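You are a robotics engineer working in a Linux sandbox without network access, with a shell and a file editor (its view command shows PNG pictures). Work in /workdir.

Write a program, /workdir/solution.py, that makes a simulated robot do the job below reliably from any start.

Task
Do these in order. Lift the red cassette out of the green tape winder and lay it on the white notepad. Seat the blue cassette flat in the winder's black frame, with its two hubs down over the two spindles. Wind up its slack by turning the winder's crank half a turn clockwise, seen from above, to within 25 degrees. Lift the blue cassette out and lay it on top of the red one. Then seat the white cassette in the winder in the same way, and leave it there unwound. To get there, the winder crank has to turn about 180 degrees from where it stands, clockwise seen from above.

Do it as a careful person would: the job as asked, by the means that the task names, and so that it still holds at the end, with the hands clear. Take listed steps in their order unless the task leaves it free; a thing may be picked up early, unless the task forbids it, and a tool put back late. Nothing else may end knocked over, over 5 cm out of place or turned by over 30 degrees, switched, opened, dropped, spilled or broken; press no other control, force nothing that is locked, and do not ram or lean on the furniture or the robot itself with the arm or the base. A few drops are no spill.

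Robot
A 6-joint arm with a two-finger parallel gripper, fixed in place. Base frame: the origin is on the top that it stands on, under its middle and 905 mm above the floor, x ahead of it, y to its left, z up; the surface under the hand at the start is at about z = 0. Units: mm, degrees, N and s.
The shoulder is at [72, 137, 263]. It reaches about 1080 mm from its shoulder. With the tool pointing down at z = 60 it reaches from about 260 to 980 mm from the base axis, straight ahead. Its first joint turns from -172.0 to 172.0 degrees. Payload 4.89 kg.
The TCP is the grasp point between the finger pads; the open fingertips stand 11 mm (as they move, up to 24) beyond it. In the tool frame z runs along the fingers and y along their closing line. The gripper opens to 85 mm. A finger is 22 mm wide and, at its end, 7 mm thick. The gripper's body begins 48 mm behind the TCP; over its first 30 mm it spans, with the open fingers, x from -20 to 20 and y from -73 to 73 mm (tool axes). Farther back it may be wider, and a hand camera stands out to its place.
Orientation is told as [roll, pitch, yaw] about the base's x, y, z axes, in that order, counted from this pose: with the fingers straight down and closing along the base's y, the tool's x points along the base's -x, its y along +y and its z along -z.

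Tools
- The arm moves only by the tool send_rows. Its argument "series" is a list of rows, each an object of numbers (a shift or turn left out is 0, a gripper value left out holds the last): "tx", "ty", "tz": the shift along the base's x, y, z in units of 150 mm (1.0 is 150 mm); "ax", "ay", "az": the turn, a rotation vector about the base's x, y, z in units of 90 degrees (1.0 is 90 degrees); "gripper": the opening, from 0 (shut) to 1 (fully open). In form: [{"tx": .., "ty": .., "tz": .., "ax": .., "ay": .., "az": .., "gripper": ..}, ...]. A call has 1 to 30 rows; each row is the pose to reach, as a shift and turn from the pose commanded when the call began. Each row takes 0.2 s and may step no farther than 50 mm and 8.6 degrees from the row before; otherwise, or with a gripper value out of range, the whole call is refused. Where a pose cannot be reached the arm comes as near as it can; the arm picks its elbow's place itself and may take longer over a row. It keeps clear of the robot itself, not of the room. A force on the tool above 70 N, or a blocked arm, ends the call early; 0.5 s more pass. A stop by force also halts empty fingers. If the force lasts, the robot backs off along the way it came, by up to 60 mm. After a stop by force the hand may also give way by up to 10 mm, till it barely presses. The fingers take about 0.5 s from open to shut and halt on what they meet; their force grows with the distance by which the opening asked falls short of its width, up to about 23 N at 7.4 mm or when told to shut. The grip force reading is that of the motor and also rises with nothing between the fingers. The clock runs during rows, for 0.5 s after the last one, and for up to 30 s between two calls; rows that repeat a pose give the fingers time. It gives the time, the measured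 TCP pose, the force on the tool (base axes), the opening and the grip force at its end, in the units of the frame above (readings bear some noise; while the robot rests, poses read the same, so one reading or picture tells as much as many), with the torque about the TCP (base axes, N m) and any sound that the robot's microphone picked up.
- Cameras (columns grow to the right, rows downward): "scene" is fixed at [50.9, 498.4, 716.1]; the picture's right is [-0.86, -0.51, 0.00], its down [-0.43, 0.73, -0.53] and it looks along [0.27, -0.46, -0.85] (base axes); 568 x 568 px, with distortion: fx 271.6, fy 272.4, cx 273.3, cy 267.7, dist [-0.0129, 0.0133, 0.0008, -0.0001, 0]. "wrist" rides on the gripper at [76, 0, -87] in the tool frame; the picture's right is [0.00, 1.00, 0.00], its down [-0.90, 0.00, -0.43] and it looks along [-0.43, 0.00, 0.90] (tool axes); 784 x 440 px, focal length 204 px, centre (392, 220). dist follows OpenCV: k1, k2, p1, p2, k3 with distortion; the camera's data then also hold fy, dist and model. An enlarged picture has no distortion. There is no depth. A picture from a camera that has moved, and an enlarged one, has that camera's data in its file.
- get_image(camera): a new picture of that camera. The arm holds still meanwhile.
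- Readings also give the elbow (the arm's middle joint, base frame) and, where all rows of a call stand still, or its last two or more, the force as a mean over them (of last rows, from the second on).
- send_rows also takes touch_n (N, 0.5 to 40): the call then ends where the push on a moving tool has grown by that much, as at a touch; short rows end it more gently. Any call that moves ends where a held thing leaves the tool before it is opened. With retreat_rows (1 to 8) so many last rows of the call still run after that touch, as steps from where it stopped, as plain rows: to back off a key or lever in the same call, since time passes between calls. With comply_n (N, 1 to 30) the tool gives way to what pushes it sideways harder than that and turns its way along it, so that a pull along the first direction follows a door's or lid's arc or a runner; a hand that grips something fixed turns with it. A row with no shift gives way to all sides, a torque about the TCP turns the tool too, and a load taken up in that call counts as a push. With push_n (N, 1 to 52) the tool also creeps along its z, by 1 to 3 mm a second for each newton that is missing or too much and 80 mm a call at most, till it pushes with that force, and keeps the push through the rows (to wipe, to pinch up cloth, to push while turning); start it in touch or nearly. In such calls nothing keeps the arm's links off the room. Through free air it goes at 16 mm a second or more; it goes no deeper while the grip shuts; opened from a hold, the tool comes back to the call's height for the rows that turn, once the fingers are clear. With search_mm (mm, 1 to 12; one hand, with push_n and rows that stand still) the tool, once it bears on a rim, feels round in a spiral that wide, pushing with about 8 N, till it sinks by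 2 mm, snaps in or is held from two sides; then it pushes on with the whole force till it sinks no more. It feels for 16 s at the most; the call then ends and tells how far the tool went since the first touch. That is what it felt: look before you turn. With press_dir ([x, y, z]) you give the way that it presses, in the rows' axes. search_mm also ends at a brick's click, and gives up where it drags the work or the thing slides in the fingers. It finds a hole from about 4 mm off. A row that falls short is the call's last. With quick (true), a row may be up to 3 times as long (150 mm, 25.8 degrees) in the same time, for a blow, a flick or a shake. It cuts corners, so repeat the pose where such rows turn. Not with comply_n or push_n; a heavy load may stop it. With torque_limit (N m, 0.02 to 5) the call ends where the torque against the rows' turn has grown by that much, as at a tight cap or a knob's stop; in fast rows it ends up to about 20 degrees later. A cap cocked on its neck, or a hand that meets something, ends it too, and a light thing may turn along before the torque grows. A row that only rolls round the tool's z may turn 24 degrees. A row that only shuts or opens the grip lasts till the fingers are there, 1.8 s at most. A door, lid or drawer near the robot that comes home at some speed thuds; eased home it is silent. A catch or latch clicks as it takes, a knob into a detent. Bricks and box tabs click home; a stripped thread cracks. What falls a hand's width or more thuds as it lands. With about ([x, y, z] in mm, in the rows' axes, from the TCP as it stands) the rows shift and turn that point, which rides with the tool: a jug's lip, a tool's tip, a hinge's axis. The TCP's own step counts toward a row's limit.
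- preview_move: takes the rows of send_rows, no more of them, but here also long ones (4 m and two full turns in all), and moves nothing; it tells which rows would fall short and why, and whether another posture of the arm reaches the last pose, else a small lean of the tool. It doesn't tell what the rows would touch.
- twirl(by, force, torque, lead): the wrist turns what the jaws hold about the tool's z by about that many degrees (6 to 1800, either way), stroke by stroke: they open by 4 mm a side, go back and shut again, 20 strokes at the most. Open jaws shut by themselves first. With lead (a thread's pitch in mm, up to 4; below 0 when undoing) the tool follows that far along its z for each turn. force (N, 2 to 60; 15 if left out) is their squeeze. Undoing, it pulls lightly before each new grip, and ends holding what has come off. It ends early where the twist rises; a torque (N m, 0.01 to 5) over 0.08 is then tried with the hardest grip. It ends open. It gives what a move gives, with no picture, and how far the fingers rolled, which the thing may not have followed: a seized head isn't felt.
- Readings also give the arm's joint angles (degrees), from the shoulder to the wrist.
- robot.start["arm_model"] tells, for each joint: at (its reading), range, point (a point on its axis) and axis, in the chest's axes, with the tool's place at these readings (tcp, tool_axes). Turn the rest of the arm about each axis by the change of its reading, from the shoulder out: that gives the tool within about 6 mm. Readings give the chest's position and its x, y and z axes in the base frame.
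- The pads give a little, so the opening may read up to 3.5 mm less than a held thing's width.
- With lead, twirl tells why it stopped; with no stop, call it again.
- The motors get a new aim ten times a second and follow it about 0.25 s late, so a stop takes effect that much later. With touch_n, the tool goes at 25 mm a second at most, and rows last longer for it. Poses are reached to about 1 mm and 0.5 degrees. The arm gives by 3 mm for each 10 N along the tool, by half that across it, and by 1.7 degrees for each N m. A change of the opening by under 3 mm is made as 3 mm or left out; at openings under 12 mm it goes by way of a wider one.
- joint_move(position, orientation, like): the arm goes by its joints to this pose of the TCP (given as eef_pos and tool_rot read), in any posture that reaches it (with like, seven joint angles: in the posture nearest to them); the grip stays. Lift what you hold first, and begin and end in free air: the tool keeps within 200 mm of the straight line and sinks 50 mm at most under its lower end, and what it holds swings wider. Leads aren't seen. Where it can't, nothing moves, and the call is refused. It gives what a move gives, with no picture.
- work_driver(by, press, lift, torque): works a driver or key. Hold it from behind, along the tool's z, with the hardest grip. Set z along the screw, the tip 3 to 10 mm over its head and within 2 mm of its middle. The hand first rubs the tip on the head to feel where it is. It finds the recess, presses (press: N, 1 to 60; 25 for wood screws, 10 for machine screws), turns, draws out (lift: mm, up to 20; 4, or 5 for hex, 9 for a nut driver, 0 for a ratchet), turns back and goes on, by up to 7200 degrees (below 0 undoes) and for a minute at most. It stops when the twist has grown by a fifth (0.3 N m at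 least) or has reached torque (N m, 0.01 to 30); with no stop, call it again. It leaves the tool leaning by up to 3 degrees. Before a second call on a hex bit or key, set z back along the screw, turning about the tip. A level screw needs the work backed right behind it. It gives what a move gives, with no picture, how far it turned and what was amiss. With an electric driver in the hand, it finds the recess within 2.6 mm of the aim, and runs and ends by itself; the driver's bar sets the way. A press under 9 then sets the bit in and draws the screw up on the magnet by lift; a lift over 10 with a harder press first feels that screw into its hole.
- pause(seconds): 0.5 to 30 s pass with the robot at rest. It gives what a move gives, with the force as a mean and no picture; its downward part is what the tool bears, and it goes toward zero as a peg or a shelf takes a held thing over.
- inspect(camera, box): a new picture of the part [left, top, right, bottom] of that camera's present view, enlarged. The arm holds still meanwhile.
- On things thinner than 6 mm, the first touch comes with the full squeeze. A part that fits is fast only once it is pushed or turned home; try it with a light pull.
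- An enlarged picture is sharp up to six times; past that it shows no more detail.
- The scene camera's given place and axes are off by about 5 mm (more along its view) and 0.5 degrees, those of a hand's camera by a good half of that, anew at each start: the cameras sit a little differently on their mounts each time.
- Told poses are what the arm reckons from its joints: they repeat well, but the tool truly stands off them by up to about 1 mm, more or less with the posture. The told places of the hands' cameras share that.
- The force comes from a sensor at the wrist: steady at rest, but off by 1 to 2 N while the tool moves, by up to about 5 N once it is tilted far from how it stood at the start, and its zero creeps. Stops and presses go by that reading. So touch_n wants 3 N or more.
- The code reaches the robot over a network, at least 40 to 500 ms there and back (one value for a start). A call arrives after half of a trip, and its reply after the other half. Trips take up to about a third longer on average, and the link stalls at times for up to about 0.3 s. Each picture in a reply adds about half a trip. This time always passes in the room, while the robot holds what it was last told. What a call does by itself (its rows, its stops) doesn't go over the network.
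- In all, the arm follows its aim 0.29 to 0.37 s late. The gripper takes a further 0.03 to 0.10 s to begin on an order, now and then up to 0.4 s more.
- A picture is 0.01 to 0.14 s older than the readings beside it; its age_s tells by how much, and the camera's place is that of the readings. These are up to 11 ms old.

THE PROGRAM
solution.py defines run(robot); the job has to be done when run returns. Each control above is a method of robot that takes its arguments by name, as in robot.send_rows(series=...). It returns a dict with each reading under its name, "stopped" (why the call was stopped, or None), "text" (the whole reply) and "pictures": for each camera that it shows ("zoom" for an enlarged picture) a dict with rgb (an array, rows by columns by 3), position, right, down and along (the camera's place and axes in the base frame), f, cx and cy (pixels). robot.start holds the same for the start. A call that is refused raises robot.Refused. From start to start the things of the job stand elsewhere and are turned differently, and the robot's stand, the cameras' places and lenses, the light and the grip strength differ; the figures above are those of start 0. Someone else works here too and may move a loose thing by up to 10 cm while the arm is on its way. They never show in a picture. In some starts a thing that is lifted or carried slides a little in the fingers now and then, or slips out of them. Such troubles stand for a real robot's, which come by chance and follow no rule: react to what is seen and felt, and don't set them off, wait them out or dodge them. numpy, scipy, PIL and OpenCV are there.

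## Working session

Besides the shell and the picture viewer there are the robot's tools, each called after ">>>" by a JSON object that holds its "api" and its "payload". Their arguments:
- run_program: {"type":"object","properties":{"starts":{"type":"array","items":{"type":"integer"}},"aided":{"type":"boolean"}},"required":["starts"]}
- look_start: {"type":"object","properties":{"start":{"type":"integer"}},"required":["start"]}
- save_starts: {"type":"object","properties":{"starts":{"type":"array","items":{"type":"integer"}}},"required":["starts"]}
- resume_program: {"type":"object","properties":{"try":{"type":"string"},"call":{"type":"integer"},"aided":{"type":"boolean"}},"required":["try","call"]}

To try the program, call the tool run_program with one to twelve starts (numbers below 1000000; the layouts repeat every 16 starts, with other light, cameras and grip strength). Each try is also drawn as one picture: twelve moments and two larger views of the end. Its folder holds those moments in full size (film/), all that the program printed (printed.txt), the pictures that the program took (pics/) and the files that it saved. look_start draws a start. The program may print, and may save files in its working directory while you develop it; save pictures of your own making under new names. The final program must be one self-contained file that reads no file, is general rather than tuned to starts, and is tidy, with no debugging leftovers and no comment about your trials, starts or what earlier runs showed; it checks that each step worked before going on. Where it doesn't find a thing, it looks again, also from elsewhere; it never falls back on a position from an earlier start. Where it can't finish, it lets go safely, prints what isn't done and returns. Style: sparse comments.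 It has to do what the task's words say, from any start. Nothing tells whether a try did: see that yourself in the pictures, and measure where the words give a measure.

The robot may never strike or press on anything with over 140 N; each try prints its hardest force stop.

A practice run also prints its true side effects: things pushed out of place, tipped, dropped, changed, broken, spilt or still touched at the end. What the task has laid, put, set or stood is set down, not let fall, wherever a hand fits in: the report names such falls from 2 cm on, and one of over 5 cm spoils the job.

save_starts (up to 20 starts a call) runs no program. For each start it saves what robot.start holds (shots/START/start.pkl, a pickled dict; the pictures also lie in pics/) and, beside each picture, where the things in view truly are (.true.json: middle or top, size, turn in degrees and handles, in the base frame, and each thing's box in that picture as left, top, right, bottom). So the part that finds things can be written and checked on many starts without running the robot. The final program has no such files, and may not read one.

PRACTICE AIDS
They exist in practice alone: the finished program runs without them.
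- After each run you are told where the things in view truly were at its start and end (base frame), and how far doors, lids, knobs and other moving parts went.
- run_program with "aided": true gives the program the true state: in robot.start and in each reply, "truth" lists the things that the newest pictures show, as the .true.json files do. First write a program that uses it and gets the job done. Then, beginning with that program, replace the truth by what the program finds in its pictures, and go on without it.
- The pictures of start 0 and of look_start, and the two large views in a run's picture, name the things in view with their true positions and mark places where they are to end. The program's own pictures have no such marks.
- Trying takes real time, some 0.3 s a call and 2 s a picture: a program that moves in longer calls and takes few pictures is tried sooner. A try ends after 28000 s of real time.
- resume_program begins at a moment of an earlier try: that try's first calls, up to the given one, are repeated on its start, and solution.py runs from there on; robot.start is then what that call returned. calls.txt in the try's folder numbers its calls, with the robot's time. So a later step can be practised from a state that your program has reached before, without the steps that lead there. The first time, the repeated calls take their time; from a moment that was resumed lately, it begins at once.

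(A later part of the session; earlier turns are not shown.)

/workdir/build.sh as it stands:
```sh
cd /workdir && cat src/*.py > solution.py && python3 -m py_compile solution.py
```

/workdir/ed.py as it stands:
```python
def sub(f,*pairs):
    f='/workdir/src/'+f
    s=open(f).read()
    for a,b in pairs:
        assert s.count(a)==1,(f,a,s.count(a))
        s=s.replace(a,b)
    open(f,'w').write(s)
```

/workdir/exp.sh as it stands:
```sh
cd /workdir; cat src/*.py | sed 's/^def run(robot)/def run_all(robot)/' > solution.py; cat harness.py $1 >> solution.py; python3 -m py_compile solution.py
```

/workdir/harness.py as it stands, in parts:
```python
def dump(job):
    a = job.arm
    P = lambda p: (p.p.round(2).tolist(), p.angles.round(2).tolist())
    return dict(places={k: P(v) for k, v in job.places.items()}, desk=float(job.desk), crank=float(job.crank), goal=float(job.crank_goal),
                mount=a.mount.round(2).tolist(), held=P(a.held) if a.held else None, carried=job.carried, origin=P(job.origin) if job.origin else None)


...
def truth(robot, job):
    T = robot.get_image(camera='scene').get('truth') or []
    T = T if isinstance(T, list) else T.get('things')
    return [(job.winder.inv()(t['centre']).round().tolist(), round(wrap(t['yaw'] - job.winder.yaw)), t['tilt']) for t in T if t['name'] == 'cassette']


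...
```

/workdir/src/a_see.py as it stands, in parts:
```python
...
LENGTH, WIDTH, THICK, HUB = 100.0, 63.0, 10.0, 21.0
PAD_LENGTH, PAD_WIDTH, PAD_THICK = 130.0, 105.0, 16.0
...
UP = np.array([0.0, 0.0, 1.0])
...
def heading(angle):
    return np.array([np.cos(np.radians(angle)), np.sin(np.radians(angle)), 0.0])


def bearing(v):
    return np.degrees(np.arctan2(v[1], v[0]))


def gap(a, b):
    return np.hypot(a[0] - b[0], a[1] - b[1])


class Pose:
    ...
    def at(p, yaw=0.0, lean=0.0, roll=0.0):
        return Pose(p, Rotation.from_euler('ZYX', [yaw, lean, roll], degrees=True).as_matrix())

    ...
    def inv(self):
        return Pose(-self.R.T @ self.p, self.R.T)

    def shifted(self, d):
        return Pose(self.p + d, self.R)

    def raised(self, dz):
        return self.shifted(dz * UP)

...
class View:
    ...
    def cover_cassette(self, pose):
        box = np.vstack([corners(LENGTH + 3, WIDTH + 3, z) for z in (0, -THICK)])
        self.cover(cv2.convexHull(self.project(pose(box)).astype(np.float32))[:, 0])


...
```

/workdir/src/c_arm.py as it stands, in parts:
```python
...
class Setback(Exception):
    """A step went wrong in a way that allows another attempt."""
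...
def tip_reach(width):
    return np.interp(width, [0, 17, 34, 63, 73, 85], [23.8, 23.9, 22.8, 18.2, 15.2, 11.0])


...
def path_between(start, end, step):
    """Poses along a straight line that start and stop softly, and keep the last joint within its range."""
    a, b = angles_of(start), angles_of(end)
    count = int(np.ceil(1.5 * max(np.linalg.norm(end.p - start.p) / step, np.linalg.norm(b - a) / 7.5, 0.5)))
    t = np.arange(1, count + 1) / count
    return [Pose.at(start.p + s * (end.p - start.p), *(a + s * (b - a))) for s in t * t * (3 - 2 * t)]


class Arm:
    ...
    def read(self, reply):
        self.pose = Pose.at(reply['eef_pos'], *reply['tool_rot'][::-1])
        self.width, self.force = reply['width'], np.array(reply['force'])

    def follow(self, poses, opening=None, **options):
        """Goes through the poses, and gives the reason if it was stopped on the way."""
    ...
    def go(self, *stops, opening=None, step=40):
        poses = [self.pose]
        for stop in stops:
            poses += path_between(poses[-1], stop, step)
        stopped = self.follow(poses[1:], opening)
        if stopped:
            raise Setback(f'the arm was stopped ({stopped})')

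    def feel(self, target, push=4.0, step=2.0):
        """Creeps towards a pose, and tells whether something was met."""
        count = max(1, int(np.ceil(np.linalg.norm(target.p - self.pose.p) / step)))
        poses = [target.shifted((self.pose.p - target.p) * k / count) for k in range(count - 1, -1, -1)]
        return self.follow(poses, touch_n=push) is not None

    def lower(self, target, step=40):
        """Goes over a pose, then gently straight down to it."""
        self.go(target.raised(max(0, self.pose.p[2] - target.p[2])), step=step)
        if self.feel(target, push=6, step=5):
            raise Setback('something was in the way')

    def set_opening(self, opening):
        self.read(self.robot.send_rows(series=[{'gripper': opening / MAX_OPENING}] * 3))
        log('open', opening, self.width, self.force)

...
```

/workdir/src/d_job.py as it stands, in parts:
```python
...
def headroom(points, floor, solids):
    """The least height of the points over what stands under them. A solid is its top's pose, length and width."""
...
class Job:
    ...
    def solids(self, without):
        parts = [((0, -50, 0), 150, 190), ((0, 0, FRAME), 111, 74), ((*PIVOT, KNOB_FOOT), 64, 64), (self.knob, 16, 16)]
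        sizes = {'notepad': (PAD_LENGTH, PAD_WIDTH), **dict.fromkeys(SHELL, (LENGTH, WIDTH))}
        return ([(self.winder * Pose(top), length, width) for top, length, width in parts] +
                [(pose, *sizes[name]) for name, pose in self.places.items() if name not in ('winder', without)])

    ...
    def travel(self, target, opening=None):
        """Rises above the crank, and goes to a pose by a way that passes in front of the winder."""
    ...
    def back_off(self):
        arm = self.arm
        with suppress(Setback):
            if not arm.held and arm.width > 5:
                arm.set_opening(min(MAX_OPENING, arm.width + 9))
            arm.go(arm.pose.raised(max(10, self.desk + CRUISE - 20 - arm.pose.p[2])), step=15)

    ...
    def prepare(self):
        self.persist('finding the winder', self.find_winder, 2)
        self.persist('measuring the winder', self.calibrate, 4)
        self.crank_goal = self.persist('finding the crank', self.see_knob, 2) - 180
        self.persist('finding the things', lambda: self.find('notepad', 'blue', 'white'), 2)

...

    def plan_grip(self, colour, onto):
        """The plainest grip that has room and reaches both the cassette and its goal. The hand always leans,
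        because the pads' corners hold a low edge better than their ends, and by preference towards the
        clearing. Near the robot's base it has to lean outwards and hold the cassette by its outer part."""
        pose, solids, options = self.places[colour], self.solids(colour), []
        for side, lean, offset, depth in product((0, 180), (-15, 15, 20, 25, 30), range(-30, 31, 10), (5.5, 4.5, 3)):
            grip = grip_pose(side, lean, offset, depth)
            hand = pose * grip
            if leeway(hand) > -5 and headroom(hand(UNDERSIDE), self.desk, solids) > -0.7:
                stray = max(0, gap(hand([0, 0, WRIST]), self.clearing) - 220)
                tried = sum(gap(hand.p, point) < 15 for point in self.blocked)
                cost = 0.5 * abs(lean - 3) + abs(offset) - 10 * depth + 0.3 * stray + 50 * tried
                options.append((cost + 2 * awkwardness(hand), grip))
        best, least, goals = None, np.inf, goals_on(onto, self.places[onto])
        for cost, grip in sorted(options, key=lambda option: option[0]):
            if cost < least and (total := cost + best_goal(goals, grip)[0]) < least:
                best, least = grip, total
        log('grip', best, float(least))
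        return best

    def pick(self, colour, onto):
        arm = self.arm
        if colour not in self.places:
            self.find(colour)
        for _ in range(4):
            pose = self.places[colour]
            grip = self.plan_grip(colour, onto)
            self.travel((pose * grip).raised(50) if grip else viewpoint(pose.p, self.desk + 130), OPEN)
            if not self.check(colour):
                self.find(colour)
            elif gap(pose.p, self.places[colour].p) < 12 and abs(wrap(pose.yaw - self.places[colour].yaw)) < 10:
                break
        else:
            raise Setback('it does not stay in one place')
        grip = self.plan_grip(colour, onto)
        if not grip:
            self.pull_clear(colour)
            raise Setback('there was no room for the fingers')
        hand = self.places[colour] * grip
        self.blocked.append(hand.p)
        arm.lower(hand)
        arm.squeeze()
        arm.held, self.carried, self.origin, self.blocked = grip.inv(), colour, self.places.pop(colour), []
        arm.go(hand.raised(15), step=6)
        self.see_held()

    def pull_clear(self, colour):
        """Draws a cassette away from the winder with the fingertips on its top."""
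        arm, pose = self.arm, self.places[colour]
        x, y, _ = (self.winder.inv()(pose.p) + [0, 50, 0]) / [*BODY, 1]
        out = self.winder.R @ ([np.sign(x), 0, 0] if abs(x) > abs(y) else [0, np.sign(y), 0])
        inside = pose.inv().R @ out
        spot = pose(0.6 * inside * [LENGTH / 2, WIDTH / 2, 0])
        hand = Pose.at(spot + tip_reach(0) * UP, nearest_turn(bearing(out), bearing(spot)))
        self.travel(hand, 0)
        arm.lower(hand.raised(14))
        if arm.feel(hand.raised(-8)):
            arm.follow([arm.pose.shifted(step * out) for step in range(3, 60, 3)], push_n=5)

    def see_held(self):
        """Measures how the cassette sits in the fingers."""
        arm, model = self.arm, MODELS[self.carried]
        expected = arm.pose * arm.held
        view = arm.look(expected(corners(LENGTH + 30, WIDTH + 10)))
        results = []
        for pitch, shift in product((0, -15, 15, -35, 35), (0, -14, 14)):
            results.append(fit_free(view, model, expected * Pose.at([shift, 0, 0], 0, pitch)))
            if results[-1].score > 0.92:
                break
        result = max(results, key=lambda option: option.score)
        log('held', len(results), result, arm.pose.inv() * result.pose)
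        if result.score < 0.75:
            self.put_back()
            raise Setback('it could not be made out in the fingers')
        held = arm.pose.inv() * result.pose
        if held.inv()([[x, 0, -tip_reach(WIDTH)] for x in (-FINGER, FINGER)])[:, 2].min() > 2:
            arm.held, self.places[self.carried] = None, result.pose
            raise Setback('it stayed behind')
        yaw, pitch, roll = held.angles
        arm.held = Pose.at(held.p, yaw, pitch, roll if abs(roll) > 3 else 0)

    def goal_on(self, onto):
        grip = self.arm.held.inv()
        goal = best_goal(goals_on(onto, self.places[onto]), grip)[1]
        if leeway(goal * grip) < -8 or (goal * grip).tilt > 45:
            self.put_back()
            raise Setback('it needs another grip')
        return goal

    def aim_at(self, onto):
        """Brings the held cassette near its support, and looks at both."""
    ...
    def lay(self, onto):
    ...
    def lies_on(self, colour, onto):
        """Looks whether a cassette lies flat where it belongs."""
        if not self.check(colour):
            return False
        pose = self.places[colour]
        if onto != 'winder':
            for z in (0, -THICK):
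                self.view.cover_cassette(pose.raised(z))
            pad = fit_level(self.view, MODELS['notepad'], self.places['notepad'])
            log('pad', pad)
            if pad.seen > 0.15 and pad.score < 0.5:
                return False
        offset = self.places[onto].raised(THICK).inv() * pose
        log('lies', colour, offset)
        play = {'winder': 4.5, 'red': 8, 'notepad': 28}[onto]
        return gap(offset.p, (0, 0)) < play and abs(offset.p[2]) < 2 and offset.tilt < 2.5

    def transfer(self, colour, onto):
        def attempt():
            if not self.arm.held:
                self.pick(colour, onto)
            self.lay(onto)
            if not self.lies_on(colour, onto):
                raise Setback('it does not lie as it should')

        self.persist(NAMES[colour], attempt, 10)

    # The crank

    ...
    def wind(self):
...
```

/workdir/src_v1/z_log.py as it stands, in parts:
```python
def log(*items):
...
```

```bash
cd /workdir; rm -rf src_v2; cp -r src src_v2; python3 - <<'E'
f='/workdir/src/d_job.py'
s=open(f).read()
a=s.index("    def pull_clear(self, colour):"); b=s.index("    def see_held(self):")
s=s[:a]+'''    def pull_clear(self, colour, onto):
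        """Draws a cassette to where the fingers have room, with the fingertips on its top."""
        arm, pose = self.arm, self.places[colour]
        base = np.array([*product(np.linspace(-0.5, 0.5, 9), np.linspace(-0.5, 0.5, 7), [-0.7])]) * [LENGTH, WIDTH, THICK]
        places = [pose.shifted(30 * heading(pose.yaw + angle)) for angle in range(0, 360, 45)]
        for place in sorted(places, key=lambda place: gap(place.p, self.clearing)):
            if headroom(place(base), self.desk, self.solids(colour)) > 0 and self.plan_grip(colour, onto, place):
                hand = Pose.at(pose.p + tip_reach(0) * UP, bearing(pose.p))
                self.travel(hand, 0)
                arm.lower(hand.raised(14))
                if arm.feel(hand.raised(-8)):
                    arm.follow(path_between(arm.pose, arm.pose.shifted(place.p - pose.p), 4), push_n=5)
                return

'''+s[b:]
open(f,'w').write(s)
from ed import sub
sub('d_job.py',
("    def plan_grip(self, colour, onto):","    def plan_grip(self, colour, onto, pose):"),
("        pose, solids, options = self.places[colour], self.solids(colour), []","        solids, options = self.solids(colour), []"),
("""            grip = self.plan_grip(colour, onto)
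            self.travel(""","""            grip = self.plan_grip(colour, onto, pose)
            self.travel("""),
("""        grip = self.plan_grip(colour, onto)
        if not grip:
            self.pull_clear(colour)""","""        grip = self.plan_grip(colour, onto, self.places[colour])
        if not grip:
            self.pull_clear(colour, onto)"""),
("""        arm = self.arm
        self.aim_at(onto)
        goal = self.goal_on(onto)
""","""        arm, goal = self.arm, self.goal_on(onto)
"""),
("""        if onto != 'winder':
            for z in (0, -THICK):
                self.view.cover_cassette(pose.raised(z))
""","""        if onto == 'notepad':
            self.view.cover_cassette(pose)
"""),
("""                self.pick(colour, onto)
            self.lay(onto)
""","""                self.pick(colour, onto)
            self.aim_at(onto)
            if onto == 'red' and self.places['red'].p[2] < self.desk + PAD_THICK + THICK - 3:
                self.transfer(colour, 'winder')
                self.transfer('red', 'notepad')
                raise Setback('the red cassette had left the notepad')
            self.lay(onto)
"""))
E
cat > e5.py <<'E'


def run(robot):
    job = Job(robot); arm = job.arm
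    job.prepare()
    job.transfer('red', 'notepad')
    log('STATE', str(dump(job)))
    def put(colour, place):
        job.pick(colour, 'winder')
        hand = min((place * Pose.at([0,0,0], t) * arm.held.inv() for t in (0, 180)), key=awkwardness)
        job.travel(hand); arm.go(hand)
        arm.held = None; arm.set_opening(70); arm.go(arm.pose.raised(50))
        print('PUT', colour, truth(robot, job))
    try:
        white = job.places['white']
        put('blue', white * Pose([0, 67, 16]))
        job.transfer('blue', 'winder')
        put('blue', job.winder * Pose.at([0, -182, 26], 0))
        job.transfer('blue', 'winder')
        job.wind()
        red = job.places['red']
        put('red', Pose.at(red.p + [125, -40, 0], 30))
        job.places['red'] = red
        job.transfer('blue', 'red')
        job.transfer('white', 'winder')
    except Stuck as s: print('STUCK', s)
E
sh exp.sh e5.py
```

```text
(no output)
```

>>> {"api": "run_program", "payload": {"starts": [0], "aided": true}}

```text
start 0: the program ran to its end; ended at 563 s after 259 calls; force stops 0; side effects: none; picture: runs/027_start0/film.png
truly, at the start (base frame, mm): cassette middle [520.0, -200.0, 45.0], turned 180.0 degrees; notepad middle [335.0, 51.0, 8.0], turned -21.0 degrees; cassette middle [555.0, 32.0, 5.0], turned 39.0 degrees; winder tape well top [520.0, -200.0, 40.0], turned 180.0 degrees; winder crank middle [515.0, -110.0, 47.0], turned to 0.0 degrees (shut 0.0, open 360.0); cassette middle [748.0, 73.0, 5.0], turned 109.0 degrees; tape winder middle [520.0, -150.0, 24.0], turned 180.0 degrees
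truly, at the end (base frame, mm): cassette middle [336.0, 51.0, 21.0], turned 159.0 degrees; notepad middle [335.0, 51.0, 8.0], turned -21.0 degrees; cassette middle [336.0, 51.0, 30.0], turned 159.0 degrees; winder tape well top [520.0, -200.0, 40.0], turned -180.0 degrees; winder crank middle [524.0, -110.0, 47.0], turned to 179.4 degrees (shut 0.0, open 360.0); cassette middle [520.0, -200.0, 45.0], turned -180.0 degrees; tape winder middle [520.0, -150.0, 24.0], turned -180.0 degrees; furry microphone cover middle [580.0, -349.0, 21.0]; mixer phones knob middle [538.0, -430.0, 182.0], turned to 67.5 degrees (shut 0.0, open 270.0); mixer bass knob middle [574.0, -430.0, 182.0], turned to 135.0 degrees (shut 0.0, open 270.0); mixer looper knob middle [610.0, -430.0, 182.0], turned to 0.0 degrees (shut 0.0, open 270.0); red patch lead middle [694.0, -341.0, 2.0]; desk mixer middle [585.0, -470.0, 130.0], turned -180.0 degrees; wooden block middle [400.0, -470.0, 34.0], turned 180.0 degrees; computer keyboard middle [215.0, -200.0, 13.0], turned 180.0 degrees; portable drive middle [665.0, -470.0, 7.0], turned -175.0 degrees
truly, parts that move: winder crank turns from 0 (shut) to 360 (open) degrees: 0 at the start, -2 to 179.4 on the way, 179.4 at the end; mixer mute switch turns from 0 (shut) to 48 (open) degrees: -0 at the start, -0 to -0 on the way, -0 at the end; mixer echo knob turns from 0 (shut) to 270 (open) degrees: 0 at the start, 0 to 0 on the way, 0 at the end; mixer phones knob turns from 0 (shut) to 270 (open) degrees: 67.5 at the start, 67.5 to 67.5 on the way, 67.5 at the end; mixer treble knob turns from 0 (shut) to 270 (open) degrees: 135 at the start, 135 to 135 on the way, 135 at the end; mixer bass knob turns from 0 (shut) to 270 (open) degrees: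 135 at the start, 135 to 135 on the way, 135 at the end; mixer looper knob turns from 0 (shut) to 270 (open) degrees: 0 at the start, 0 to 0 on the way, 0 at the end; mixer master knob turns from 0 (shut) to 270 (open) degrees: 0 at the start, 0 to 0 on the way, 0 at the end
PUT blue [([185.0, -251.0, -18.0], -21, 0), ([-166.0, -252.0, -34.0], 109, 0), ([-228.0, -273.0, -34.0], -71, 0)]
blue cassette: there was no room for the fingers
PUT blue [([185.0, -251.0, -18.0], -21, 0), ([1.0, -182.0, -34.0], 0, 0), ([-228.0, -273.0, -34.0], -71, 0)]
blue cassette: there was no room for the fingers
PUT red [([60.0, -212.0, -34.0], 30, 0), ([-2.0, -1.0, 6.0], 0, 0), ([-228.0, -273.0, -34.0], -71, 0)]
blue cassette: the red cassette had left the notepad
```

```bash
cd /workdir; sh build.sh
```

```text
(no output)
```

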